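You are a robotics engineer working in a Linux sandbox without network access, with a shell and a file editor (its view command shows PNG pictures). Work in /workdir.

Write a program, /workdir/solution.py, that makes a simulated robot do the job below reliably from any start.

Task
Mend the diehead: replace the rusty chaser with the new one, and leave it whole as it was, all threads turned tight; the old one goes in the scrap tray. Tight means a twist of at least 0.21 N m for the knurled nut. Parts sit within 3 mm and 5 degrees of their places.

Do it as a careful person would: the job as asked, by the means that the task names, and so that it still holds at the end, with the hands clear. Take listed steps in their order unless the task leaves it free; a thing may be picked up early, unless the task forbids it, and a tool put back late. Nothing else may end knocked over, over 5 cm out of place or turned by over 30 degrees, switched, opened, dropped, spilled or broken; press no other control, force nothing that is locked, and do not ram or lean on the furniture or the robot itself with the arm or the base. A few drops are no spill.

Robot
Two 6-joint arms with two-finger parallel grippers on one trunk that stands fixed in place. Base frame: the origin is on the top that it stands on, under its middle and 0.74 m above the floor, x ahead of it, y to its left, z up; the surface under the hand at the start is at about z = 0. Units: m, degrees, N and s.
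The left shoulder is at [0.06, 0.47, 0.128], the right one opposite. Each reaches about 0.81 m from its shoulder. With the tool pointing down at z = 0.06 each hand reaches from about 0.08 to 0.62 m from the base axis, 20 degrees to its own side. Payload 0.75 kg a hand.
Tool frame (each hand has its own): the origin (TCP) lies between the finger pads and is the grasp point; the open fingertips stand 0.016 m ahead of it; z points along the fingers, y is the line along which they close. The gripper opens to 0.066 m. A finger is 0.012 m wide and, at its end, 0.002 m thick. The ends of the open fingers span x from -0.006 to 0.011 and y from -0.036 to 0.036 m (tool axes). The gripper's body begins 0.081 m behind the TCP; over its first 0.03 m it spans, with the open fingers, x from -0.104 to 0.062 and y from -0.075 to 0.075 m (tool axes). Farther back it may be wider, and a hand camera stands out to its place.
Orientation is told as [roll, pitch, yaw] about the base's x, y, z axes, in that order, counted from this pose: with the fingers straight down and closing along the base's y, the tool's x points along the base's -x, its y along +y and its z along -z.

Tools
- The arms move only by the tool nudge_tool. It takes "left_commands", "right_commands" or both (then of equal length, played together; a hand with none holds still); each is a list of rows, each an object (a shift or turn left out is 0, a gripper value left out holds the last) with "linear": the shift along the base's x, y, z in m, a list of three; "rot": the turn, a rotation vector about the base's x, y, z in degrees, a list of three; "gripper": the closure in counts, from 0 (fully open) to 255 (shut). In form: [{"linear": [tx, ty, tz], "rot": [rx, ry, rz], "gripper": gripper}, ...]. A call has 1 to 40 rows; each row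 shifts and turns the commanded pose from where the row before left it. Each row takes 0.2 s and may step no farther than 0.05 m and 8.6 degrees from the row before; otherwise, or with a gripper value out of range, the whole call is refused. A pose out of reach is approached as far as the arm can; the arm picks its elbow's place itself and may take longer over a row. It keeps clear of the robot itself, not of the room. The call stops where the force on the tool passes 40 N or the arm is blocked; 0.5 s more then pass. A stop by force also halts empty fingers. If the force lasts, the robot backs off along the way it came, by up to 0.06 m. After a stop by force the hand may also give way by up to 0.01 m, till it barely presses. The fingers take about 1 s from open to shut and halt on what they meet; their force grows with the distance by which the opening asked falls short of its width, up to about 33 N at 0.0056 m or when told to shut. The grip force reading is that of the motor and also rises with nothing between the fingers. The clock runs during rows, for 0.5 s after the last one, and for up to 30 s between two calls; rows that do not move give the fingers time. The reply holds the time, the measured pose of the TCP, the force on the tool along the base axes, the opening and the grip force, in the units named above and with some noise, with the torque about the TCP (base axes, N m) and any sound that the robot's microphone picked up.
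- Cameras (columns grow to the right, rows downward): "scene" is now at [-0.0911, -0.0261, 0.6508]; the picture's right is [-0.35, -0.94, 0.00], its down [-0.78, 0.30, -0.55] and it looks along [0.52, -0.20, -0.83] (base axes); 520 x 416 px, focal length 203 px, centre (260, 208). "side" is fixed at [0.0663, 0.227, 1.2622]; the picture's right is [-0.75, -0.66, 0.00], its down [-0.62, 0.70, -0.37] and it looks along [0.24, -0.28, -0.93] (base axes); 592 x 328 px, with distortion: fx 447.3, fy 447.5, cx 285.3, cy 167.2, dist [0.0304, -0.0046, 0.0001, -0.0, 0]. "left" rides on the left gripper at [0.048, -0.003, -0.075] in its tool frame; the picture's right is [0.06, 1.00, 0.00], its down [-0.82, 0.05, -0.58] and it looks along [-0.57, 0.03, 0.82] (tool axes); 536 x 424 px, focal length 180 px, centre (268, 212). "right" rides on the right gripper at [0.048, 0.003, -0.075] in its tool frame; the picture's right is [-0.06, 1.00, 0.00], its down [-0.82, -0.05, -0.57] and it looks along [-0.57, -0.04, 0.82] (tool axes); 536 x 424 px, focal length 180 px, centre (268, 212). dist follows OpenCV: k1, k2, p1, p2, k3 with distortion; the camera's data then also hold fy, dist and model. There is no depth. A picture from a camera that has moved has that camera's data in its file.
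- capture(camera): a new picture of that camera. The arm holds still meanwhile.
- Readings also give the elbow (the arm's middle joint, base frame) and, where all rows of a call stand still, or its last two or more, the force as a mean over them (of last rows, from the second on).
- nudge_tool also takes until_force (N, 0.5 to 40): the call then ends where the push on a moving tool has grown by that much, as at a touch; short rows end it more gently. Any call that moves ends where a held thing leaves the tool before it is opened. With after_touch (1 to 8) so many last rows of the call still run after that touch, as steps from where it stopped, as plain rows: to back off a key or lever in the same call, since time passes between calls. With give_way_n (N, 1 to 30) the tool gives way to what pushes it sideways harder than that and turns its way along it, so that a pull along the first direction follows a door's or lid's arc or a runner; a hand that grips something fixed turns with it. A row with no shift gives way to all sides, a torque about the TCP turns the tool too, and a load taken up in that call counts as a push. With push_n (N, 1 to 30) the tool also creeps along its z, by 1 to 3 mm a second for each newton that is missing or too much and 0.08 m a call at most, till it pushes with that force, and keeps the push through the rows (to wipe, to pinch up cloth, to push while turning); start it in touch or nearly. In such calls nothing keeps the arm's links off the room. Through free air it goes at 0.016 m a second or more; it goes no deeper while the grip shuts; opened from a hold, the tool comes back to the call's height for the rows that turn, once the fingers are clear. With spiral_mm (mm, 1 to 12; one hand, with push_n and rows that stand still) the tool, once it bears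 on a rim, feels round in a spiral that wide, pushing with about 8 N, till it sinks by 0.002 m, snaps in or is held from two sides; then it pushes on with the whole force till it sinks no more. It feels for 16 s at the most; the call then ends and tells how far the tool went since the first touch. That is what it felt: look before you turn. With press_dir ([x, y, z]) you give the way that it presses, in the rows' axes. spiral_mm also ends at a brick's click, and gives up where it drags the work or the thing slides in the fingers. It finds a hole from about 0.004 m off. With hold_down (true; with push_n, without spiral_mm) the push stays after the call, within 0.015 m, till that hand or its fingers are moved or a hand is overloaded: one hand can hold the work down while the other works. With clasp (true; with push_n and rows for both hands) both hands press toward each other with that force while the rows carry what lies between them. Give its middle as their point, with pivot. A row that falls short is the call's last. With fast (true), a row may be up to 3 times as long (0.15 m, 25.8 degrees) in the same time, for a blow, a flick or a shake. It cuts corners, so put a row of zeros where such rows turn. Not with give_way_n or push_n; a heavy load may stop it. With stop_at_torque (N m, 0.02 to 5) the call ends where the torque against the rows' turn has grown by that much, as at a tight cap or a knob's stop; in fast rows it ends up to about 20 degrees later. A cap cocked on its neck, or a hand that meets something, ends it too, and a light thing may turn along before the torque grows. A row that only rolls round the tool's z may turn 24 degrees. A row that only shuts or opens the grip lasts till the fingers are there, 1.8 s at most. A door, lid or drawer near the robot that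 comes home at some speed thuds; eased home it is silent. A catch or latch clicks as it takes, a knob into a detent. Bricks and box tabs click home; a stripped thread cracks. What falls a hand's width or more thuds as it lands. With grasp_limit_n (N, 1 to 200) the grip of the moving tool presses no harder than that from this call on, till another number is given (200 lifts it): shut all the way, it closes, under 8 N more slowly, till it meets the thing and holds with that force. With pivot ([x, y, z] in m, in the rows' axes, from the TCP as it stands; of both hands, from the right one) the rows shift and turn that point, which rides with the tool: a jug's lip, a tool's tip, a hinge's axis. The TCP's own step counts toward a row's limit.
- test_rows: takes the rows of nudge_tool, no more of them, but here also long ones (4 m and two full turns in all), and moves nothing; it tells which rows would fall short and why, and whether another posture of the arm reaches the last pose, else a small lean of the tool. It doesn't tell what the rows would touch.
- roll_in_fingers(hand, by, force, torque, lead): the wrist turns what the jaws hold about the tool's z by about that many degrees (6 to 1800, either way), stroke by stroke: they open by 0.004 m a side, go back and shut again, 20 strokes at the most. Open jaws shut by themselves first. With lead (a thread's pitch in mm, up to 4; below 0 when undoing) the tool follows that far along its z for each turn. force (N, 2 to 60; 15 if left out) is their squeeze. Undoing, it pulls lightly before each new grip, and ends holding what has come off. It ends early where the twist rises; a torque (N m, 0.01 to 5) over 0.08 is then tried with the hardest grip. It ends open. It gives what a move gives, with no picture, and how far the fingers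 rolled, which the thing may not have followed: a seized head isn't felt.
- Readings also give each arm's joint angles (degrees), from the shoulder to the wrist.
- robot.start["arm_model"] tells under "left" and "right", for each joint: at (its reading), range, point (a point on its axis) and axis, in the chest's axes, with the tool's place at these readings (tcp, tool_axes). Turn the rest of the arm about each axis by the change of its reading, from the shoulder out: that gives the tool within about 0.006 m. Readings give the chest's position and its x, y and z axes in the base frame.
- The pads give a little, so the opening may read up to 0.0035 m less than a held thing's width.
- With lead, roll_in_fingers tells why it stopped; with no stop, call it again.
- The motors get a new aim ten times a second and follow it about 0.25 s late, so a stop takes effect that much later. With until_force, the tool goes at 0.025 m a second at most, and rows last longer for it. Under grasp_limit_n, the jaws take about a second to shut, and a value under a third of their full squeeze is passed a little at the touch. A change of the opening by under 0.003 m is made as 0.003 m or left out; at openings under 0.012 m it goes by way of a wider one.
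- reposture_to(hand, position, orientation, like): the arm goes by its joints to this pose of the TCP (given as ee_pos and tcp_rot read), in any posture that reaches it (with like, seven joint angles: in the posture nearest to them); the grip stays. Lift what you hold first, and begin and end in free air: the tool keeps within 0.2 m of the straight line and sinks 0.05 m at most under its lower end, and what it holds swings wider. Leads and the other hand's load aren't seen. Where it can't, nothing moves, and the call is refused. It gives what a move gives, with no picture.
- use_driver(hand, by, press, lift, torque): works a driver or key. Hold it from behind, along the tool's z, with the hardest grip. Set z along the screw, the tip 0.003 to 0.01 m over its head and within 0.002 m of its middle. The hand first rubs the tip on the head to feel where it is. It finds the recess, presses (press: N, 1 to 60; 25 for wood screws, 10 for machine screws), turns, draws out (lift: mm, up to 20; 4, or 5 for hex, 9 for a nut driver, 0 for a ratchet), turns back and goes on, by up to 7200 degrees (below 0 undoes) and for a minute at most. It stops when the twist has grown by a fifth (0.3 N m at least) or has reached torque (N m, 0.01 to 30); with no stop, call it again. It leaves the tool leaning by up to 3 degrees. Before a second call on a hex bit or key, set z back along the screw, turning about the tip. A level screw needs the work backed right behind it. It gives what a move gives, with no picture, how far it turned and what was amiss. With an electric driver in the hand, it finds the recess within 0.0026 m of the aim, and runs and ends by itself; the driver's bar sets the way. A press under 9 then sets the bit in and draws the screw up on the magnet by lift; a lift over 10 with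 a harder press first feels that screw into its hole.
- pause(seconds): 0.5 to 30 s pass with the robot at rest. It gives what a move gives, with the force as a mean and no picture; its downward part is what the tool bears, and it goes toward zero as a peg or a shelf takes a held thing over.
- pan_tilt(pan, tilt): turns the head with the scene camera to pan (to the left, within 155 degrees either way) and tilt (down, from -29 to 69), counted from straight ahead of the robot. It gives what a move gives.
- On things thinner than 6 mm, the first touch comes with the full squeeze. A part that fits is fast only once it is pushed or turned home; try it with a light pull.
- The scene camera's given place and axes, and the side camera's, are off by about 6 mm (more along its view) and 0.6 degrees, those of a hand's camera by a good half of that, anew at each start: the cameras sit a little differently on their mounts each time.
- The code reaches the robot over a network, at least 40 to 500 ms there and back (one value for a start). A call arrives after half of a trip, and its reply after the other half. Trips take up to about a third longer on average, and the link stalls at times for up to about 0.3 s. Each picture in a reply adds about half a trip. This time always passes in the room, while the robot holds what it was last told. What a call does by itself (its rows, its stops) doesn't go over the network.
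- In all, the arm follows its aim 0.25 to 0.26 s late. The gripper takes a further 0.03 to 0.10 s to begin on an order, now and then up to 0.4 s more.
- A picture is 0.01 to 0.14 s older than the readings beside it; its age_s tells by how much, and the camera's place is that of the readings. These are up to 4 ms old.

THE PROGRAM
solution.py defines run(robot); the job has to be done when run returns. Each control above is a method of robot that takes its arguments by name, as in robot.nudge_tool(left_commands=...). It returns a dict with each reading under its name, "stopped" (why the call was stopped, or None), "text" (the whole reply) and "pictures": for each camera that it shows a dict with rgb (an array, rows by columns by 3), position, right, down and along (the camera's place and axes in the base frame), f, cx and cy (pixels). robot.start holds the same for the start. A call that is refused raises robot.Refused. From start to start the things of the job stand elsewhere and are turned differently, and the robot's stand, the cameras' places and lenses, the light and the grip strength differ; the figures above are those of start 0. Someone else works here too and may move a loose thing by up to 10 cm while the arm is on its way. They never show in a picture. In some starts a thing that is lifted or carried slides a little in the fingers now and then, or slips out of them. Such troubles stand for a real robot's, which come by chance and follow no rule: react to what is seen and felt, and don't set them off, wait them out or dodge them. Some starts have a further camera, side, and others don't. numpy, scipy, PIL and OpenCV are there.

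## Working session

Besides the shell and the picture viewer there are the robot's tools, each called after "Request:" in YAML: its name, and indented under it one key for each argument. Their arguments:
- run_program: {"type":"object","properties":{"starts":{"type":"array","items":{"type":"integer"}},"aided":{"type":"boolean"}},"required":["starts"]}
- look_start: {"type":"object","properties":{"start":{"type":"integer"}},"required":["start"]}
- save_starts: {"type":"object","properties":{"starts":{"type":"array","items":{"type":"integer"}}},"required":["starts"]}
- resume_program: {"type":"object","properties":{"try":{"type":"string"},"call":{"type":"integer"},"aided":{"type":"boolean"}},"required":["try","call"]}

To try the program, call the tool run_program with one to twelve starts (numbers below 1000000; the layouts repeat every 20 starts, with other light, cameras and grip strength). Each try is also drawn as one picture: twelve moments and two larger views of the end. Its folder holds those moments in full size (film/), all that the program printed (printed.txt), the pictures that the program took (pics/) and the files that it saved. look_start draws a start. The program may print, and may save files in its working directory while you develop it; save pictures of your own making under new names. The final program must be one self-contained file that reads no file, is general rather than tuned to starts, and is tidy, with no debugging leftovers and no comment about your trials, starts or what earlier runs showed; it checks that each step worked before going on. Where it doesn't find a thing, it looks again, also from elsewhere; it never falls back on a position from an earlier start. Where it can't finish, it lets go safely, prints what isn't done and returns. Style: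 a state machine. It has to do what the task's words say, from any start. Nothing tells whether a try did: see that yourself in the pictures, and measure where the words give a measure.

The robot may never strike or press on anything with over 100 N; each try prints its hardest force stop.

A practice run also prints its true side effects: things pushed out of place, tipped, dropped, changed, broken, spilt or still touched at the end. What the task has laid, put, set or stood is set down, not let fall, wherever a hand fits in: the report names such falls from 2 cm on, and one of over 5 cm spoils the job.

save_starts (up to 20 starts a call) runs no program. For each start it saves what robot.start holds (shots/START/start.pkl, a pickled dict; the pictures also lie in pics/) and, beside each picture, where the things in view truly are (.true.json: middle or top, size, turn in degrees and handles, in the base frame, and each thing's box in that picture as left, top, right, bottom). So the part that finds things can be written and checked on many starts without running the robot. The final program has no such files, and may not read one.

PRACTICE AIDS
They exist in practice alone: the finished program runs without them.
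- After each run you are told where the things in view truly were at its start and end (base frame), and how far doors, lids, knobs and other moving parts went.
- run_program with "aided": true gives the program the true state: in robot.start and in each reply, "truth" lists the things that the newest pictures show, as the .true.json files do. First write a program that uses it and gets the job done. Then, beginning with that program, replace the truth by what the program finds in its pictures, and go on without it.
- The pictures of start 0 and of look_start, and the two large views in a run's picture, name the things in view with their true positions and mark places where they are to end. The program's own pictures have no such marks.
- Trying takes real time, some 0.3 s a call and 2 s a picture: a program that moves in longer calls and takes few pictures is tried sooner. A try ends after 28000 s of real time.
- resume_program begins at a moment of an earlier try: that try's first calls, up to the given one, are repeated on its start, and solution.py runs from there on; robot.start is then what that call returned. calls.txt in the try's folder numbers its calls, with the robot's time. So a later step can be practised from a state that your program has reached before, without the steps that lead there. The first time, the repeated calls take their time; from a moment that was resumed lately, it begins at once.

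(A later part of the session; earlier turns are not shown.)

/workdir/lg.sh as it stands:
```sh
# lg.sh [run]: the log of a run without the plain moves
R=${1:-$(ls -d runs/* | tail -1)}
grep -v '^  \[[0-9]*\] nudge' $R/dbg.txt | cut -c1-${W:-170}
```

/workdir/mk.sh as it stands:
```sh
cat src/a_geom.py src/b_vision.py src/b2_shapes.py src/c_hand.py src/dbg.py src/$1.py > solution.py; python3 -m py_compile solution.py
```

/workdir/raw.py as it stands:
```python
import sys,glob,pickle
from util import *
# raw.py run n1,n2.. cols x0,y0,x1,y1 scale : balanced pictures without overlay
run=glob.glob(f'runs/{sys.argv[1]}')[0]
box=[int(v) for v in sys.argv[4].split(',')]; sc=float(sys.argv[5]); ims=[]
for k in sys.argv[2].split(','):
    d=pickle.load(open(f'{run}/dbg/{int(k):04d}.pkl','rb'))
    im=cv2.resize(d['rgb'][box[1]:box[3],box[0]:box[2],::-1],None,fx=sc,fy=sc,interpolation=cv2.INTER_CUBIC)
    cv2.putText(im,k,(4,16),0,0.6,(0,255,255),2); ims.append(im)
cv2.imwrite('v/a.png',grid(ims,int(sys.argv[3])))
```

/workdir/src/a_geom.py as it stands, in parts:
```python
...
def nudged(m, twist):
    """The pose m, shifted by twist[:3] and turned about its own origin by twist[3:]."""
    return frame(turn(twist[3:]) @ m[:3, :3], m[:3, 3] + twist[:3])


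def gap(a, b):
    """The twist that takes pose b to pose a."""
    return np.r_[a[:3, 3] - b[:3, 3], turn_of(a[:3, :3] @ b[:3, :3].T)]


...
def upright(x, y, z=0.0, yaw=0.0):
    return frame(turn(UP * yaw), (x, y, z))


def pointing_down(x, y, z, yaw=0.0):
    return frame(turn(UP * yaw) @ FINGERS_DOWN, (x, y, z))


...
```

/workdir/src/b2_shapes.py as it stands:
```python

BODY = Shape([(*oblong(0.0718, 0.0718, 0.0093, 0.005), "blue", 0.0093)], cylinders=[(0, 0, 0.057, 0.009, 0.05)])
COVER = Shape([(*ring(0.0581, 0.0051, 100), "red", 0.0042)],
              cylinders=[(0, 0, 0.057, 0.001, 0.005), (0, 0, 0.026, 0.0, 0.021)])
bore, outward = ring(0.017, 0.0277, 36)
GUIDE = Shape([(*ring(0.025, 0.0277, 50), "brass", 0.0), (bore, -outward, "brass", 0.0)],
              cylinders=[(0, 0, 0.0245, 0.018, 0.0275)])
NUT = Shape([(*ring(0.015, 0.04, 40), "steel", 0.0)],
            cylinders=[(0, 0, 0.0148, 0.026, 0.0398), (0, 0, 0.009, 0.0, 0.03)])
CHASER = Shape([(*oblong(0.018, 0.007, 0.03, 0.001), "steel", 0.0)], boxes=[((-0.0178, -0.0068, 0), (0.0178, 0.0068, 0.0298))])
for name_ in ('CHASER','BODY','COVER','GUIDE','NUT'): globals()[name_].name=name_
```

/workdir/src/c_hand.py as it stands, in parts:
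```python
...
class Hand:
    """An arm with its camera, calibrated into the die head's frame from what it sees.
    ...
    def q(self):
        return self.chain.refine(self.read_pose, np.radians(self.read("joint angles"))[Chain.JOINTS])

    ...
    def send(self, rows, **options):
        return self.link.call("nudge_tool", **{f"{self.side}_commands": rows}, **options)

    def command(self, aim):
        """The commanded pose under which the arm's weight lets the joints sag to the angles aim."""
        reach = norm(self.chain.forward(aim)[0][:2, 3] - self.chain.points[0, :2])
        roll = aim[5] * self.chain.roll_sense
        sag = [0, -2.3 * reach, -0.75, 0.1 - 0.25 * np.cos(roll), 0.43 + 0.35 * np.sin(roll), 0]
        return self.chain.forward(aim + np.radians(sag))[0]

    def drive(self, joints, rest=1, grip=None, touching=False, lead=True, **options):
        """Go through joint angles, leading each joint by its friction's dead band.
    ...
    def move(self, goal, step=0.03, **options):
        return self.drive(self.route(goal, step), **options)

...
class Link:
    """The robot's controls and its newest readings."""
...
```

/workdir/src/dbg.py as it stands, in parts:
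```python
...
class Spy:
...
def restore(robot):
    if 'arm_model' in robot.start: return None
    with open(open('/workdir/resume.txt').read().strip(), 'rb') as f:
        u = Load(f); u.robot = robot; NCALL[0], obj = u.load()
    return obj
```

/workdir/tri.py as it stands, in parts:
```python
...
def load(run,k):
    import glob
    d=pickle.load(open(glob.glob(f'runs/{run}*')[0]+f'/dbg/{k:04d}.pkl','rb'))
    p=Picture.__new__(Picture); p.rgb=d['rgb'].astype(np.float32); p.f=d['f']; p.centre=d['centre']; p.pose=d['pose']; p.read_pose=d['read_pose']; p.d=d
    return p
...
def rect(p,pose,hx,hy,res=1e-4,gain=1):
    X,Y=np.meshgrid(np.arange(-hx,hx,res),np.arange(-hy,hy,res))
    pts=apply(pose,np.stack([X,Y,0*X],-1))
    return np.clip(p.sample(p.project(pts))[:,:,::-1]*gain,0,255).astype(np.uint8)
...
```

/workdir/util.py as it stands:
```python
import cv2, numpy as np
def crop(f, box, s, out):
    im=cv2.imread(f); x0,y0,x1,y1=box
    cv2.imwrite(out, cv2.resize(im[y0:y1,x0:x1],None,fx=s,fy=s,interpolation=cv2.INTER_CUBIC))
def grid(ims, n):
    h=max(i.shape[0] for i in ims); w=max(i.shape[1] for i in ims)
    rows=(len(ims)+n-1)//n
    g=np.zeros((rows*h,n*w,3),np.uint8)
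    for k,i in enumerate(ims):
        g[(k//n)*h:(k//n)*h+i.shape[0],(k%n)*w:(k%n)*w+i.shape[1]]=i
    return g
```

Request:
resume_program:
  try: "013_start0"
  call: 319
  aided: true

```text
start 0: the program crashed; ended at 616 s after 0 calls; force stops 0; side effects: none; picture: runs/014_start0/film.png
truly, at the start (base frame, m): chaser middle [0.381, -0.091, 0.045], turned -45.0 degrees; chaser middle [0.381, -0.043, 0.045], turned 45.0 degrees; new chaser middle [0.265, -0.078, 0.015], turned -21.0 degrees; die head cover middle [0.357, -0.067, 0.07], turned -90.0 degrees; pipe guide middle [0.357, -0.067, 0.077], turned -90.0 degrees; knurled nut middle [0.357, -0.022, 0.086], turned -90.0 degrees; knurled nut middle [0.357, -0.112, 0.086], turned -90.0 degrees; scrap tray top [0.405, -0.219, 0.004], turned 15.0 degrees; stop rod middle [0.424, 0.15, 0.059], turned -90.0 degrees; taper shank middle [0.337, 0.19, 0.047], turned -90.0 degrees; planet pin middle [0.25, 0.135, 0.036], turned -90.0 degrees; planet pin middle [0.25, 0.182, 0.036], turned -90.0 degrees; sun gear spindle middle [0.424, 0.23, 0.058], turned -90.0 degrees; scrap tray middle [0.405, -0.219, 0.015], turned 15.0 degrees; planet pin middle [0.25, 0.229, 0.036], turned -90.0 degrees; blue banded die middle [0.27, -0.36, 0.011], turned -90.0 degrees
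truly, at the end (base frame, m): chaser middle [0.381, -0.091, 0.045], turned -45.0 degrees; chaser middle [0.381, -0.043, 0.045], turned 45.0 degrees; new chaser middle [0.265, -0.078, 0.015], turned -21.0 degrees; chaser middle [0.333, -0.091, 0.045], turned -135.0 degrees; die head cover middle [0.156, -0.035, 0.011], turned -89.0 degrees; pipe guide middle [0.186, -0.149, 0.014], turned -90.0 degrees; knurled nut middle [0.158, -0.213, 0.02], turned 56.0 degrees; knurled nut middle [0.228, -0.217, 0.02], turned 52.0 degrees; rusty chaser middle [0.404, -0.219, 0.019], turned 135.0 degrees; scrap tray top [0.405, -0.219, 0.004], turned 15.0 degrees; scrap tray middle [0.405, -0.219, 0.015], turned 15.0 degrees; planet pin middle [0.25, 0.229, 0.036], turned -90.0 degrees; rod buffer middle [0.25, 0.282, 0.023], turned -90.0 degrees; thrust collar middle [0.25, 0.338, 0.016], turned -90.0 degrees; planet pin middle [0.25, 0.182, 0.036], turned -90.0 degrees; flanged bush middle [0.25, 0.396, 0.021], turned -90.0 degrees
Traceback (most recent call last):
  File "solution.py", line 680, in run
    link,H,parts,guide,cover,nl,nr=restore(spy)
    ^^^^^^^^^^^^^^^^^^^^^^^^^^^^^^
TypeError: cannot unpack non-iterable NoneType object
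```

```bash
cd /workdir && sh lg.sh | head -120
```

```text
(no output)
```

```bash
cd /workdir && sed -i "s/if 'arm_model' in robot.start: return None/if robot.start['t'] == 0: return None/" src/dbg.py && sh mk.sh e6
```

```text
(no output)
```

Request:
resume_program:
  try: "013_start0"
  call: 319
  aided: true

```text
start 0: the program ran to its end; ended at 854 s after 158 calls; force stops 0; side effects: dh chaser3 is still touched; picture: runs/015_start0/film.png
truly, at the start (base frame, m): chaser middle [0.381, -0.091, 0.045], turned -45.0 degrees; chaser middle [0.381, -0.043, 0.045], turned 45.0 degrees; new chaser middle [0.265, -0.078, 0.015], turned -21.0 degrees; die head cover middle [0.357, -0.067, 0.07], turned -90.0 degrees; pipe guide middle [0.357, -0.067, 0.077], turned -90.0 degrees; knurled nut middle [0.357, -0.022, 0.086], turned -90.0 degrees; knurled nut middle [0.357, -0.112, 0.086], turned -90.0 degrees; scrap tray top [0.405, -0.219, 0.004], turned 15.0 degrees; stop rod middle [0.424, 0.15, 0.059], turned -90.0 degrees; taper shank middle [0.337, 0.19, 0.047], turned -90.0 degrees; planet pin middle [0.25, 0.135, 0.036], turned -90.0 degrees; planet pin middle [0.25, 0.182, 0.036], turned -90.0 degrees; sun gear spindle middle [0.424, 0.23, 0.058], turned -90.0 degrees; scrap tray middle [0.405, -0.219, 0.015], turned 15.0 degrees; planet pin middle [0.25, 0.229, 0.036], turned -90.0 degrees; blue banded die middle [0.27, -0.36, 0.011], turned -90.0 degrees
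truly, at the end (base frame, m): chaser middle [0.381, -0.091, 0.045], turned -45.0 degrees; chaser middle [0.381, -0.043, 0.045], turned 45.0 degrees; new chaser middle [0.332, -0.045, 0.074], turned 135.0 degrees; chaser middle [0.333, -0.091, 0.045], turned -135.0 degrees; die head cover middle [0.156, -0.035, 0.011], turned -89.0 degrees; pipe guide middle [0.186, -0.149, 0.014], turned -90.0 degrees; knurled nut middle [0.158, -0.213, 0.02], turned 56.0 degrees; knurled nut middle [0.228, -0.217, 0.02], turned 52.0 degrees; rusty chaser middle [0.404, -0.219, 0.019], turned 135.0 degrees; scrap tray top [0.405, -0.219, 0.004], turned 15.0 degrees; planet pin middle [0.25, 0.135, 0.036], turned -90.0 degrees; scrap tray middle [0.405, -0.219, 0.015], turned 15.0 degrees; stop rod middle [0.424, 0.15, 0.059], turned -90.0 degrees; planet pin middle [0.25, 0.229, 0.036], turned -90.0 degrees; taper shank middle [0.337, 0.19, 0.047], turned -90.0 degrees; rod buffer middle [0.25, 0.282, 0.023], turned -90.0 degrees
```

```bash
cd /workdir && sh lg.sh | head -120
```

```text
  [321] look r at [-92.7 -10.8  94.8] [  0.5  -0.4 -21.4] d [ 0.3 -0.  -0.3] [ 0.03 -0.07 -0.08] BODY:34/46 CHASER:97/100
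        CHASER [-92.6 -10.8   0. ] axis [-0.  0.] yaw -20.9 
  settle False 12 [0.  0.3 0.5] [ 0.  -0.1 -0.3]
  [335] look r at [-89.8 -11.4  70.4] [  0.1  -0.1 -21.2] d [-0.   0.3 -0.1] [ 0.05 -0.06 -0.03] BODY:30/43 CHASER:98/100
        CHASER [-92.8 -10.7   0. ] axis [-0.  0.] yaw -20.8 
  settle True 2 [-0.5  0.1 -1.3] [-0.2 -0.1  0.2]
  [339] look r at [-90.2 -11.7  33.3] [ -0.1  -0.2 -20.6] d [ 0.2 -0.   0. ] [ 0.   -0.07 -0.04] BODY:22/32 CHASER:100/100
        CHASER [-92.5 -10.9   0. ] axis [-0.  0.] yaw -20.9 
  [342] look r at [-90.5 -11.   33.7] [ -0.   -0.1 -20.6] d [-0.   0.2  0.2] [ 0.   -0.02  0.01] BODY:14/21 CHASER:38/44
        CHASER [-92.4 -10.4   0.4] axis [-0.   0.2] yaw -20.9 in hand [ 2.  -0.1 33.3][0.  0.2]
    T new chaser [-92. -11.  15.] yaw -21.0 tilt 0
  [344] look r at [-91.4 -12.4 113. ] [ -0.    0.2 -20.8] d [-0.4 -0.2 -0.1] [-0.03  0.15  0.02] BODY:29/42 CHASER:42/46
        CHASER [-93.5 -11.7  79.5] axis [0.5 0.2] yaw -20.9 in hand [ 2.1 -0.1 33.5][-0.1  0.3]
    T new chaser [-92. -12.  94.] yaw -21.0 tilt 0
  [346] look r at [-22.5  25.6 101.4] [  0.4   1.  134.8] d [ 0.8 -0.2  0.3] [-0.04 -0.07  0.09] BODY:50/50 CHASER:38/48
        CHASER [-20.2  22.5  66.4] axis [ 1. -0.] yaw 134.9 in hand [ 3.8  0.1 35. ][0.7 0.2]
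  settle True 2 [-0.   0.  -0.2] [-0.1  0.1  0.1]
  [350] look r at [-26.1  26.6  84.8] [ -0.7   0.6 135.1] d [ 0.1  0.1 -0.1] [ 0.02 -0.01  0.01] BODY:37/38 CHASER:41/49
        CHASER [-23.5  23.5  49.7] axis [0.2 0. ] yaw 135.1 in hand [ 3.6  0.2 35.1][0.9 0.1]
    T new chaser [-24.  25.  62.] yaw 135.0 tilt 3
  [352] look r at [-25.7  26.6  82.2] [ -0.9   0.2 135.3] d [-0.2 -0.1  0. ] [-0.02  0.02  0.01] BODY:35/35 CHASER:37/48
        CHASER [-23.1  23.8  46.9] axis [ 0.  -0.1] yaw 135.5 in hand [ 3.5  0.2 35.3][ 0.8 -0.1]
     >> the right tool went since the first touch: [0.0001, -0.0005, -0.014]
     >> stopped in row 3 (right hand): it sank and bears again, or is held from two sides; the commanded pose is now the measured one
  [354] look r at [-25.7  25.7  68. ] [ -1.5  -0.3 134.6] d [ 0.1 -0.1  0. ] [-0.   -0.01 -0.  ] BODY:30/32 CHASER:31/49
        CHASER [-22.9  22.9  33.2] axis [ 0.  -0.7] yaw 135.0 in hand [ 3.4  0.3 34.9][ 1.5 -0.2]
    T new chaser [-24.  24.  46.] yaw 135.0 tilt 2
  [357] look r at [-26.4  26.6 103.4] [ -1.6   0.3 134.8] d [-0.2  0.  -0.2] [ 0.01  0.06 -0.01] BODY:46/47 CHASER:40/48
        CHASER [-23.7  23.7  68.3] axis [ 0.1 -0. ] yaw 135.2 in hand [ 3.3  0.3 35.2][ 1.4 -0.3]
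  settle False 12 [-0.4 -1.8 -1. ] [-0.3  0.3  0.2]
  [371] look r at [-26.8  24.2  84.3] [ -1.6   0.8 134.7] d [0.  0.1 0.2] [ 0.   -0.02 -0.01] BODY:36/38 CHASER:39/48
        CHASER [-24.3  21.   49.3] axis [0.5 0.2] yaw 135.1 in hand [ 3.2  0.4 35.1][ 1.5 -0.4]
    T new chaser [-25.  23.  62.] yaw 135.0 tilt 2
  [373] look r at [-26.2  26.6  77.6] [ -1.8   0.2 134.5] d [0.2 0.  0. ] [ 0.   -0.02  0.  ] BODY:32/34 CHASER:38/48
        CHASER [-23.5  23.7  42.4] axis [-0.  -0.1] yaw 134.9 in hand [ 3.1  0.3 35.3][ 1.4 -0.4]
     >> the right tool went since the first touch: [-0.0002, -0.0004, -0.001]
  [375] look r at [-25.8  25.6  67.4] [ -3.2  -0.8 134.9] d [ 0.2 -0.2  0.2] [-0.01 -0.01 -0.01] BODY:29/33 CHASER:26/49
        CHASER [-22.3  23.   33.4] axis [-0.6 -1.4] yaw 135.3 in hand [ 3.2  0.3 34.1][ 2.6 -0.2]
    T new chaser [-24.  24.  45.] yaw 135.0 tilt 0
  [378] look r at [-23.4  25.3 104.2] [ -3.4   0.6 134.2] d [-0.3  0.2 -0.1] [0.01 0.05 0.02] BODY:51/51 CHASER:34/49
        CHASER [-20.1  21.9  70.2] axis [-0.1 -0.3] yaw 134.6 in hand [ 3.1  0.4 34.2][ 2.8 -0.4]
  settle False 12 [-0.2  1.3  3.1] [ 0.3 -0.  -0. ]
  [392] look r at [-26.2  28.5  87.1] [ -3.3   0.5 134.6] d [ 0.2 -0.   0. ] [ 0.   -0.04 -0.  ] BODY:37/37 CHASER:36/49
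        CHASER [-23.1  25.1  53.4] axis [ 0.4 -0.7] yaw 135.0 in hand [ 3.1  0.5 33.9][ 3.3 -0.4]
    T new chaser [-24.  27.  65.] yaw 135.0 tilt 1
  [394] look r at [-24.   28.   83.2] [ -3.6  -0.1 134.5] d [-0.2 -0.1  0.1] [-0.03  0.02 -0.  ] BODY:35/35 CHASER:35/49
        CHASER [-20.6  24.9  49.3] axis [-0.1 -1. ] yaw 135.0 in hand [ 3.   0.4 34. ][ 3.2 -0.3]
     >> the right tool went since the first touch: [0.0018, -0.0069, -0.0113]
     >> stopped in row 3 (right hand): it sank and bears again, or is held from two sides; the commanded pose is now the measured one
  [396] look r at [-22.1  21.1  72. ] [ -5.2  -0.5 134.5] d [-0.  -0.  -0.2] [0.01 0.01 0.01] BODY:38/42 CHASER:27/50
        CHASER [-18.1  18.1  38.8] axis [-1.2 -1.2] yaw 134.9 in hand [ 2.9  0.4 33.5][ 3.6 -0.3]
    T new chaser [-20.  20.  50.] yaw 135.0 tilt 1
  [399] look r at [-29.5  28.  102.3] [ -4.3   0.9 134.7] d [ 0.   0.2 -0.1] [ 0.02 -0.01  0.01] BODY:45/48 CHASER:33/50
        CHASER [-26.   24.4  69.1] axis [ 0.1 -0.6] yaw 135.0 in hand [ 3.   0.5 33.5][ 3.8 -0.3]
  settle True 9 [-0.1 -0.2 -0.4] [ 0.  -0.2  0.1]
  [410] look r at [-27.6  26.2  82.9] [ -4.9   1.4 134.8] d [-0.  -0.1  0.2] [-0.01 -0.01 -0.  ] BODY:36/37 CHASER:37/50
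        CHASER [-24.   22.5  49.6] axis [-0.3  0. ] yaw 135.2 in hand [ 2.9  0.4 33.6][ 3.8 -0.3]
    T new chaser [-25.  24.  61.] yaw 135.0 tilt 1
  [412] look r at [-26.8  26.1  76.6] [ -4.9   1.6 134.7] d [0.  0.  0.1] [ 0.   -0.01 -0.01] BODY:35/36 CHASER:37/50
        CHASER [-23.3  22.4  43.2] axis [-0.2  0.1] yaw 135.2 in hand [ 2.8  0.3 33.7][ 3.7 -0.3]
     >> the right tool went since the first touch: [0.0004, 0.0005, -0.0003]
  [414] look r at [-25.9  26.5  66.8] [ -5.1   1.3 134.7] d [0.3 0.1 0. ] [ 0.02 -0.02 -0.02] BODY:31/33 CHASER:36/50
        CHASER [-22.4  22.9  33.7] axis [-0.2 -0.2] yaw 135.2 in hand [ 2.7  0.4 33.4][ 4.1 -0.3]
    T new chaser [-24.  24.  45.] yaw 135.0 tilt 0
  [417] look r at [-26.5  28.8  99.3] [ -5.1   2.  134.7] d [-0.1  0.  -0.3] [0.01 0.02 0.01] BODY:46/49 CHASER:35/50
        CHASER [-23.   24.8  66.4] axis [ 0.2 -0.2] yaw 135.5 in hand [ 2.9  0.3 33.2][ 4.6 -0.2]
  settle False 12 [-0.5  2.1  0.3] [-0.   0.1 -0. ]
  [431] look r at [-26.9  30.3  83.2] [ -5.4   2.2 134.1] d [-0.2  0.1  0.1] [-0.    0.01  0.  ] BODY:34/34 CHASER:37/50
        CHASER [-23.4  26.2  50.3] axis [0.  0.1] yaw 134.9 in hand [ 2.7  0.4 33.3][ 4.5 -0.2]
    T new chaser [-25.  28.  61.] yaw 134.0 tilt 1
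  [433] look r at [-26.   30.8  82.7] [ -5.8  -0.  134.6] d [ 0.1 -0.1  0.1] [-0.02 -0.02 -0.01] BODY:34/34 CHASER:33/50
        CHASER [-22.   27.5  49.9] axis [-0.7 -1.4] yaw 135.3 in hand [ 2.7  0.5 33. ][ 4.7 -0.3]
     >> the right tool went since the first touch: [0.0023, -0.0087, -0.0109]
     >> stopped in row 3 (right hand): it sank and bears again, or is held from two sides; the commanded pose is now the measured one
  [435] look r at [-23.5  21.9  71.9] [ -7.   -0.  134.6] d [-0.1 -0.1 -0.1] [-0.01  0.01  0.01] BODY:37/40 CHASER:34/50
        CHASER [-19.   18.4  39.3] axis [-1.4 -1. ] yaw 135.2 in hand [ 2.7  0.4 33. ][ 4.8 -0.4]
    T new chaser [-21.  20.  50.] yaw 135.0 tilt 2
  [438] look r at [-27.5  24.6 102. ] [ -5.7   1.3 134.4] d [-0.1 -0.  -0.2] [0.   0.03 0.03] BODY:49/50 CHASER:37/50
        CHASER [-23.8  20.8  69.6] axis [ 0.2 -0.7] yaw 135.0 in hand [ 2.7  0.5 32.7][ 5.2 -0.5]
  settle True 11 [-0.  -0.3  0.1] [ 0.1 -0.2  0.2]
  [451] look r at [-28.5  25.8  82.6] [ -6.6   1.8 134.6] d [ 0.1 -0.   0.2] [-0.01 -0.02 -0.03] BODY:36/38 CHASER:34/50
        CHASER [-24.6  21.7  50.2] axis [-0.2 -0. ] yaw 135.3 in hand [ 2.7  0.5 32.8][ 5.2 -0.5]
    T new chaser [-26.  24.  61.] yaw 135.0 tilt 1
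  [453] look r at [-28.2  25.7  82.5] [ -6.2   0.9 134.5] d [-0.  -0.   0.2] [-0.01 -0.01 -0.01] BODY:36/38 CHASER:36/50
        CHASER [-24.4  22.   50. ] axis [-0.2 -0.7] yaw 135.1 in hand [ 2.6  0.6 32.9][ 5.1 -0.6]
     >> the right tool went since the first touch: [0.0037, -0.0025, -0.0108]
     >> stopped in row 3 (right hand): it sank and bears again, or is held from two sides; the commanded pose is now the measured one
  [455] look r at [-24.3  23.2  71.9] [ -7.1   0.7 134. ] d [-0.   0.1 -0.1] [0.02 0.   0.02] BODY:34/37 CHASER:39/50
        CHASER [-20.2  19.5  40.2] axis [-0.4 -1.1] yaw 134.6 in hand [ 2.6  0.6 32.1][ 5.8 -0.6]
    T new chaser [-22.  22.  50.] yaw 134.0 tilt 3
  [458] look r at [-24.7  28.6 100. ] [ -7.2   2.  134.4] d [-0.  -0.1 -0.1] [-0.02  0.01 -0.01] BODY:50/52 CHASER:39/50
        CHASER [-20.8  24.4  68.3] axis [-0.1 -0.1] yaw 135.0 in hand [ 2.6  0.6 32.1][ 5.8 -0.6]
  settle False 12 [-0.9 -0.1  0.4] [ 0.2 -0.2  0.5]
  [472] look r at [-26.8  29.   81.9] [ -7.3   1.8 134.9] d [-0.1  0.  -0.1] [ 0.    0.01 -0.  ] BODY:34/36 CHASER:37/50
        CHASER [-22.8  24.9  50. ] axis [-0.3 -0.1] yaw 135.4 in hand [ 2.5  0.6 32.3][ 5.7 -0.6]
    T new chaser [-24.  27.  61.] yaw 135.0 tilt 2
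  [474] look r at [-26.6  29.5  81.8] [ -7.3   1.3 134.2] d [0.2 0.2 0.1] [ 0.03 -0.03  0.02] BODY:35/36 CHASER:34/50
        CHASER [-22.5  25.5  50. ] axis [-0.4 -0.6] yaw 134.5 in hand [ 2.6  0.7 32.2][ 5.8 -0.6]
     >> the right tool went since the first touch: [-0.0002, -0.0054, -0.0152]
     >> stopped in row 3 (right hand): it sank and bears again, or is held from two sides; the commanded pose is now the measured one
  [476] look r at [-26.9  24.2  66.8] [ -8.3  -3.3 135.3] d [-0.1 -0.1  0.1] [-0.01  0.    0.  ] BODY:30/35 CHASER:32/47
        CHASER [-21.7  21.9  35.3] axis [-2.  -3.6] yaw 135.6 in hand [ 2.6  0.6 31.9][ 6.1 -0.8]
    T new chaser [-24.  23.  46.] yaw 135.0 tilt 4
```

```bash
cd /workdir && grep '^  \[[0-9]*\] nudge' runs/015_start0/dbg.txt | sed -n '2,14p;30,44p' | cut -c1-140; python3 raw.py 015* 335,342,346,350,354,396 3 200,60,340,250 3.4
```

```text
  [322] nudge 2  t=618.6 r [0.2633, -0.0775, 0.0724] [1.5, 2.5, -24.2] F[0.9, 0.2, 1.9] M[-0.1, 0.05, -0.01] w=0.0353 g=0.0 
  [323] nudge 2  t=619.7 r [0.2644, -0.0779, 0.0701] [1.6, 2.5, -24.1] F[0.8, 1.6, 1.4] M[-0.12, 0.05, -0.01] w=0.0353 g=0.0 
  [324] nudge 2  t=620.8 r [0.2634, -0.0784, 0.0703] [1.3, 2.7, -23.4] F[-0.4, 0.7, -2.0] M[0.09, -0.09, 0.02] w=0.0353 g=0.0 
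  [325] nudge 2  t=621.9 r [0.2649, -0.077, 0.0704] [1.9, 2.9, -23.3] F[-0.1, 1.3, -1.9] M[-0.06, 0.08, -0.01] w=0.0353 g=0.0 
  [326] nudge 2  t=623.0 r [0.2647, -0.0775, 0.0706] [1.7, 2.8, -23.4] F[1.3, 1.6, -1.8] M[0.11, -0.02, 0.03] w=0.0353 g=0.0 
  [327] nudge 2  t=624.1 r [0.2647, -0.0775, 0.0706] [1.7, 2.8, -23.4] F[0.8, 1.2, -1.8] M[0.08, -0.01, -0.04] w=0.0353 g=0.0 
  [328] nudge 2  t=625.3 r [0.2637, -0.077, 0.0709] [1.7, 2.8, -23.4] F[1.9, 1.2, -1.9] M[0.14, 0.0, -0.01] w=0.0353 g=0.1 
  [329] nudge 2  t=626.4 r [0.2636, -0.0771, 0.0709] [1.7, 2.8, -23.4] F[1.2, 0.5, -1.6] M[0.14, -0.02, 0.01] w=0.0353 g=0.0 
  [330] nudge 2  t=627.5 r [0.2645, -0.0778, 0.0707] [1.7, 2.8, -23.4] F[1.0, -0.1, -1.6] M[0.11, -0.03, 0.01] w=0.0353 g=0.1 
  [331] nudge 2  t=628.5 r [0.2651, -0.0764, 0.0724] [1.9, 2.8, -23.4] F[-0.2, -1.5, -1.8] M[0.05, 0.01, -0.03] w=0.0353 g=0.1 
  [332] nudge 2  t=629.6 r [0.2641, -0.0776, 0.0732] [1.4, 2.9, -23.0] F[-0.3, -0.3, -1.3] M[0.09, -0.1, 0.0] w=0.0353 g=0.1 
  [333] nudge 2  t=630.7 r [0.2655, -0.0755, 0.0733] [2.0, 2.8, -23.8] F[2.2, 3.0, -0.3] M[-0.09, 0.08, 0.0] w=0.0353 g=0.1 
  [334] nudge 2  t=631.8 r [0.2642, -0.077, 0.0721] [1.6, 2.6, -24.0] F[1.0, 2.5, -1.0] M[0.08, -0.05, 0.02] w=0.0353 g=0.0 
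  [359] nudge 2  t=662.8 r [0.3275, -0.0385, 0.0853] [-0.9, -1.9, 132.1] F[0.0, -0.8, 0.5] M[0.0, -0.03, 0.01] w=0.0132 g=33.2 
  [360] nudge 2  t=663.9 r [0.3273, -0.0398, 0.0839] [-0.7, -1.8, 132.1] F[0.6, 2.0, 0.5] M[0.06, -0.03, -0.02] w=0.0132 g=32.9 
  [361] nudge 2  t=665.0 r [0.3271, -0.041, 0.0852] [-0.3, -2.1, 132.4] F[-0.3, 0.7, -2.7] M[0.09, -0.06, -0.01] w=0.0132 g=33.2 
  [362] nudge 2  t=666.1 r [0.3292, -0.0381, 0.0871] [-1.3, -1.7, 132.5] F[0.4, -0.5, -3.0] M[0.11, -0.04, -0.02] w=0.0132 g=33.1 
  [363] nudge 2  t=667.2 r [0.3255, -0.0404, 0.0856] [-0.3, -2.1, 132.1] F[2.8, 5.3, -1.7] M[0.04, -0.05, -0.01] w=0.0132 g=33.1 
  [364] nudge 2  t=668.3 r [0.3284, -0.0402, 0.0877] [-0.9, -1.8, 132.2] F[-2.1, -3.0, -2.1] M[-0.08, 0.09, -0.02] w=0.0132 g=32.8 
  [365] nudge 2  t=669.3 r [0.3288, -0.0395, 0.0884] [-1.0, -1.8, 132.2] F[-2.6, -4.2, -0.7] M[-0.07, 0.04, 0.03] w=0.0132 g=32.8 
  [366] nudge 2  t=670.4 r [0.3283, -0.0388, 0.0878] [-1.1, -1.8, 132.3] F[0.0, 0.4, 0.1] M[-0.1, 0.06, 0.02] w=0.0132 g=32.7 
  [367] nudge 2  t=671.5 r [0.3268, -0.0396, 0.0866] [-0.7, -1.8, 132.3] F[0.6, 0.1, -0.9] M[0.06, -0.03, 0.03] w=0.0132 g=33.4 
  [368] nudge 2  t=672.6 r [0.3265, -0.0396, 0.0866] [-0.7, -1.8, 132.3] F[-1.3, -1.7, -0.7] M[-0.04, -0.02, 0.0] w=0.0132 g=33.0 
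  [369] nudge 2  t=673.7 r [0.3267, -0.0386, 0.0858] [-0.9, -2.0, 132.4] F[1.0, 1.1, -0.4] M[-0.12, 0.0, 0.01] w=0.0132 g=32.3 
  [370] nudge 2  t=674.8 r [0.3274, -0.0413, 0.0857] [-0.4, -1.9, 132.4] F[-1.1, -1.5, -1.5] M[0.01, -0.05, -0.01] w=0.0132 g=32.8 
  [372] nudge 5  t=676.8 r [0.3279, -0.039, 0.079] [-0.9, -1.9, 132.1] F[0.1, -0.4, 1.1] M[-0.12, 0.09, 0.04] w=0.0132 g=32.4 
  [374] nudge 3 {'push_n': 8, 'spiral_mm': 3} t=695.0 r [0.3281, -0.0399, 0.0685] [-2.1, -1.2, 132.4] F[2.9, -6.0, 7.6] M[-0.13, 0.03, -0.02
  [376] nudge 9  t=697.8 r [0.311, -0.0312, 0.0947] [-0.9, -1.7, 134.1] F[-0.3, 1.3, -3.8] M[0.06, -0.06, 0.01] w=0.0132 g=33.3 
```

View /workdir/v/a.png

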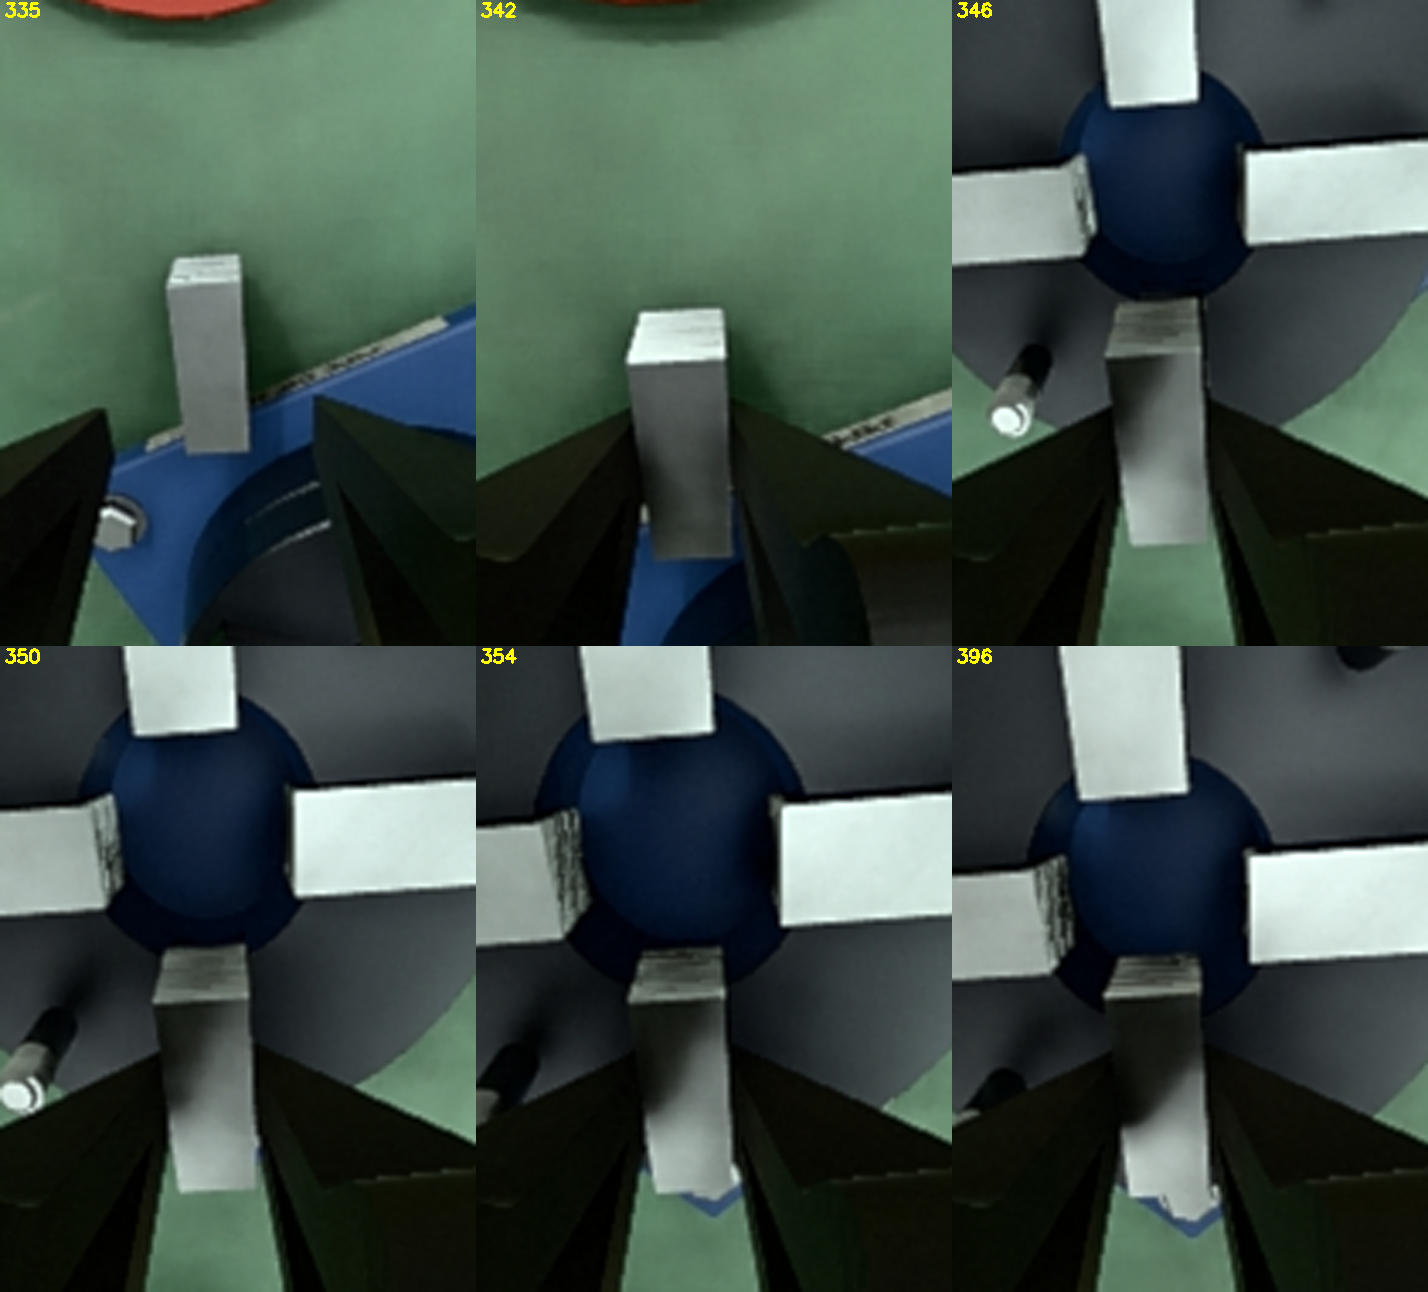

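```bash
cd /workdir && head -c 600 runs/015_start0/calls.txt; cat > src/e4.py <<'EOF'
def run(robot):
    link=Link(Spy(robot)); origin=np.eye(4); rng=np.random.default_rng(2)
    h=Hand(link,'left',origin); h.move(pointing_down(0.2,0.3,0.25))
    h=Hand(link,'right',origin); h.move(pointing_down(0.22,-0.05,0.2))
    G=pointing_down(0.22,0.02,0.12); h.move(G); h.move(G)
    h.drive([h.q],touching=True,lead=False)
    aim=h.aim.copy(); cmd=h.command(aim); out=[]
    def go(new,n,rnd):
        nonlocal cmd,aim
        rows=[]
        for k in range(1,n+1):
            step=gap(h.command(aim+(new-aim)*k/n),cmd); shift,rot=np.round(step[:3],4),np.round(np.degrees(step[3:]),rnd)
            rows.append({"linear": shift.tolist(), "rot": rot.tolist()}); cmd=nudged(cmd,np.r_[shift,np.radians(rot)])
        aim=new.copy(); h.send(rows+[{"linear":[0,0,0]}]); out.append((aim.copy(),h.q))
    a0=aim.copy()
    for j,amp,st in ((0,0.5,0.05),(4,1.0,0.1),(2,1.2,0.12),(1,1.6,0.16)):
        for a in list(np.arange(1,11))+list(np.arange(9,-11,-1))+list(np.arange(-9,4))+[0]:
            new=a0.copy(); new[j]+=np.radians(a*st); go(new,1,1)
    pickle.dump(out,open('sysid.pkl','wb'))
EOF
sh mk.sh e4
cat > an3.py <<'EOF'
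import pickle,numpy as np,cv2,sys,glob
from util import grid
ims=[]
for run in sorted(glob.glob(f'runs/{sys.argv[1]}*')):
    o=pickle.load(open(f'{run}/sysid.pkl','rb')); n=len(o)//4
    for k,(j,amp) in enumerate(((0,0.5),(4,1.0),(2,1.2),(1,1.6))):
        S=o[k*n:k*n+n]; c=np.degrees([s[0]-o[-1][0] for s in S]); q=np.degrees([s[1]-o[-1][0] for s in S])
        im=np.full((380,380,3),255,np.uint8); sc=170/amp
        for g in np.arange(-2,2.1,.2):
            cv2.line(im,(int(190+g*sc),0),(int(190+g*sc),380),(220,220,220));cv2.line(im,(0,int(190+g*sc)),(380,int(190+g*sc)),(220,220,220))
        for jj,col in ((0,(0,0,255)),(1,(0,160,0)),(2,(255,0,0)),(3,(0,200,200)),(4,(200,0,200))):
            p=np.c_[190+c[:,j]*sc,190-(q[:,jj]-(q[0,jj] if jj!=j else 0))*sc].astype(np.int32); cv2.polylines(im,[p],False,col,2 if jj==j else 1)
        ims.append(im)
cv2.imwrite('v/a.png',grid(ims,4))
EOF
```

```text
1 2.6 s nudge_tool
2 4.3 s nudge_tool
3 4.5 s capture
4 7.1 s nudge_tool
5 7.3 s capture
6 9.6 s nudge_tool
7 9.8 s capture
8 11.1 s nudge_tool
9 12.9 s nudge_tool
10 14.0 s nudge_tool
11 15.7 s nudge_tool
12 18.4 s nudge_tool
13 20.7 s nudge_tool
14 22.4 s nudge_tool
15 22.6 s capture
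16 24.7 s nudge_tool
17 24.8 s capture
18 26.1 s nudge_tool
19 27.4 s nudge_tool
20 27.6 s capture
21 29.1 s nudge_tool
22 34.6 s nudge_tool
23 34.8 s capture
24 36.0 s nudge_tool
25 37.1 s nudge_tool
26 38.2 s nudge_tool
27 39.3 s nudge_tool
28 41.1 s nudge_tool
29 42.3 s nudge_tool
30 43.5 s nudge_tool
31 51.4
```

Request:
run_program:
  starts: [0,27]
  aided: true

```text
start 0: the program ran to its end; ended at 199 s after 181 calls; force stops 0; side effects: none; picture: runs/016_start0/film.png
truly, at the start (base frame, m): chaser middle [0.381, -0.091, 0.045], turned -45.0 degrees; chaser middle [0.381, -0.043, 0.045], turned 45.0 degrees; new chaser middle [0.265, -0.078, 0.015], turned -21.0 degrees; die head cover middle [0.357, -0.067, 0.07], turned -90.0 degrees; pipe guide middle [0.357, -0.067, 0.077], turned -90.0 degrees; knurled nut middle [0.357, -0.022, 0.086], turned -90.0 degrees; knurled nut middle [0.357, -0.112, 0.086], turned -90.0 degrees; scrap tray top [0.405, -0.219, 0.004], turned 15.0 degrees; stop rod middle [0.424, 0.15, 0.059], turned -90.0 degrees; taper shank middle [0.337, 0.19, 0.047], turned -90.0 degrees; planet pin middle [0.25, 0.135, 0.036], turned -90.0 degrees; planet pin middle [0.25, 0.182, 0.036], turned -90.0 degrees; sun gear spindle middle [0.424, 0.23, 0.058], turned -90.0 degrees; scrap tray middle [0.405, -0.219, 0.015], turned 15.0 degrees; planet pin middle [0.25, 0.229, 0.036], turned -90.0 degrees; blue banded die middle [0.27, -0.36, 0.011], turned -90.0 degrees
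truly, at the end (base frame, m): chaser middle [0.381, -0.091, 0.045], turned -45.0 degrees; new chaser middle [0.265, -0.078, 0.015], turned -21.0 degrees; die head cover middle [0.357, -0.067, 0.07], turned -90.0 degrees; pipe guide middle [0.357, -0.067, 0.077], turned -90.0 degrees; knurled nut middle [0.357, -0.022, 0.086], turned -90.0 degrees; knurled nut middle [0.357, -0.112, 0.086], turned -90.0 degrees; rusty chaser middle [0.333, -0.043, 0.045], turned 135.0 degrees; planet pin middle [0.25, 0.135, 0.036], turned -90.0 degrees; planet pin middle [0.25, 0.182, 0.036], turned -90.0 degrees; taper shank middle [0.337, 0.19, 0.047], turned -90.0 degrees; planet pin middle [0.25, 0.229, 0.036], turned -90.0 degrees; rod buffer middle [0.25, 0.282, 0.023], turned -90.0 degrees; stop rod middle [0.424, 0.15, 0.059], turned -90.0 degrees; thrust collar middle [0.25, 0.338, 0.016], turned -90.0 degrees; flanged bush middle [0.25, 0.396, 0.021], turned -90.0 degrees; planet gear middle [0.252, 0.46, 0.023], turned -68.0 degrees

start 27: the program ran to its end; ended at 192 s after 181 calls; force stops 0; side effects: none; picture: runs/016_start27/film.png
truly, at the start (base frame, m): chaser middle [0.381, 0.009, 0.045], turned -45.0 degrees; chaser middle [0.381, 0.057, 0.045], turned 45.0 degrees; new chaser middle [0.253, 0.142, 0.015], turned -32.0 degrees; die head cover middle [0.357, 0.033, 0.07], turned -90.0 degrees; pipe guide middle [0.357, 0.033, 0.077], turned -90.0 degrees; knurled nut middle [0.357, 0.078, 0.086], turned -90.0 degrees; knurled nut middle [0.357, -0.012, 0.086], turned -90.0 degrees; scrap tray top [0.229, -0.139, 0.004], turned -81.0 degrees; planet pin middle [0.25, 0.235, 0.036], turned -90.0 degrees; stop rod middle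 [0.424, 0.25, 0.059], turned -90.0 degrees; taper shank middle [0.337, 0.29, 0.047], turned -90.0 degrees; planet pin middle [0.25, 0.282, 0.036], turned -90.0 degrees; scrap tray middle [0.229, -0.139, 0.015], turned -81.0 degrees; planet pin middle [0.25, 0.329, 0.036], turned -90.0 degrees; sun gear spindle middle [0.424, 0.33, 0.058], turned -90.0 degrees; red banded die middle [0.344, -0.26, 0.007], turned -90.0 degrees
truly, at the end (base frame, m): chaser middle [0.381, 0.009, 0.045], turned -45.0 degrees; chaser middle [0.381, 0.057, 0.045], turned 45.0 degrees; new chaser middle [0.253, 0.142, 0.015], turned -32.0 degrees; chaser middle [0.333, 0.009, 0.045], turned -135.0 degrees; die head cover middle [0.357, 0.033, 0.07], turned -90.0 degrees; pipe guide middle [0.357, 0.033, 0.077], turned -90.0 degrees; knurled nut middle [0.357, 0.078, 0.086], turned -90.0 degrees; knurled nut middle [0.357, -0.012, 0.086], turned -90.0 degrees; scrap tray top [0.229, -0.139, 0.004], turned -81.0 degrees; scrap tray middle [0.229, -0.139, 0.015], turned -81.0 degrees; planet pin middle [0.25, 0.282, 0.036], turned -90.0 degrees; planet pin middle [0.25, 0.329, 0.036], turned -90.0 degrees; planet pin middle [0.25, 0.235, 0.036], turned -90.0 degrees; rod buffer middle [0.25, 0.382, 0.023], turned -90.0 degrees; taper shank middle [0.337, 0.29, 0.047], turned -90.0 degrees; thrust collar middle [0.25, 0.438, 0.016], turned -90.0 degrees
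```

```bash
cd /workdir && python3 an3.py 016
```

```text
(no output)
```

View /workdir/v/a.png

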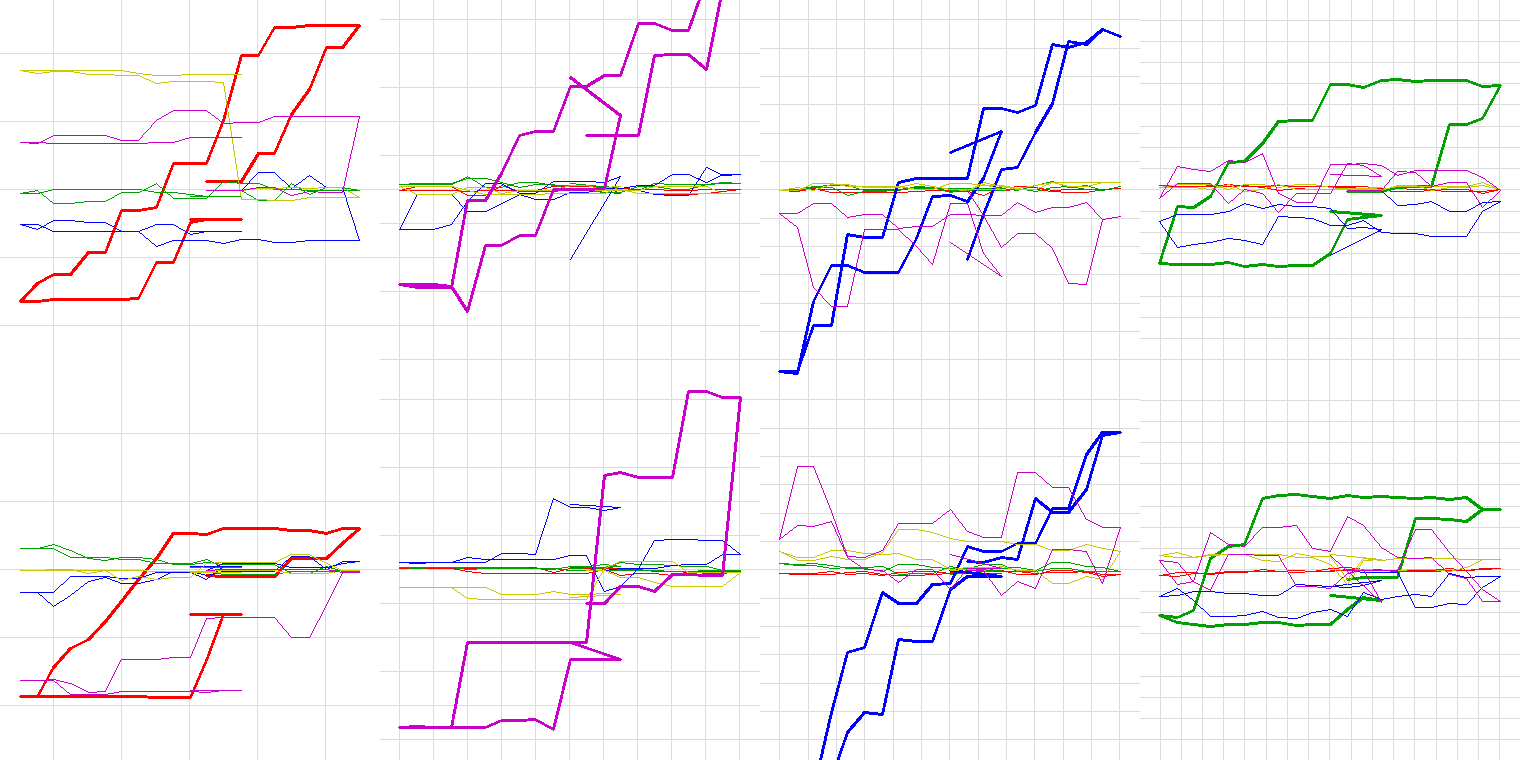

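```bash
cd /workdir && cat > t6.py <<'EOF'
from tri import *
ims=[]
def mark(im,res,rs,c=(0,0)):
    h,w=im.shape[:2]
    for r in rs: cv2.circle(im,(int(w/2+c[0]/res),int(h/2+c[1]/res)),int(r/res),(255,255,0),1)
    return im
for k in (280,283):
    p=load('012',k); P=p.d['postparts'][-1]
    if p.d['parts'][-1][3]: P=p.d['tool']@P
    for y in (0.045,-0.045):
        ims.append(mark(rect(p,P@upright(0,y,0.006),0.012,0.012,6e-5,1.3),6e-5,[0.004,0.005,0.006]))
p=load('012',283); P=p.d['postparts'][-1]
ims.append(mark(rect(p,P@upright(0,0,0.021),0.032,0.032,1.6e-4,1.5),1.6e-4,[0.02,0.022,0.026]))
p=load('012',256)
ims.append(mark(rect(p,upright(0,0,0.081),0.032,0.032,1.6e-4,1.5),1.6e-4,[0.02,0.022,0.026]))
for k in (39,44,249,244,246,236):
    try:
        p=load('012',k); ims.append(cv2.resize(p.rgb[90:250,188:348,::-1].astype(np.uint8),(400,400),interpolation=cv2.INTER_CUBIC))
    except Exception as e: print(k,e)
p=load('012',283); ims.append(cv2.resize(p.rgb[:300,100:400,::-1].astype(np.uint8),(400,400),interpolation=cv2.INTER_CUBIC))
cv2.imwrite('v/a.png',grid(ims,4))
EOF
python3 t6.py
```

```text
44 [Errno 2] No such file or directory: 'runs/012_start0/dbg/0044.pkl'
```

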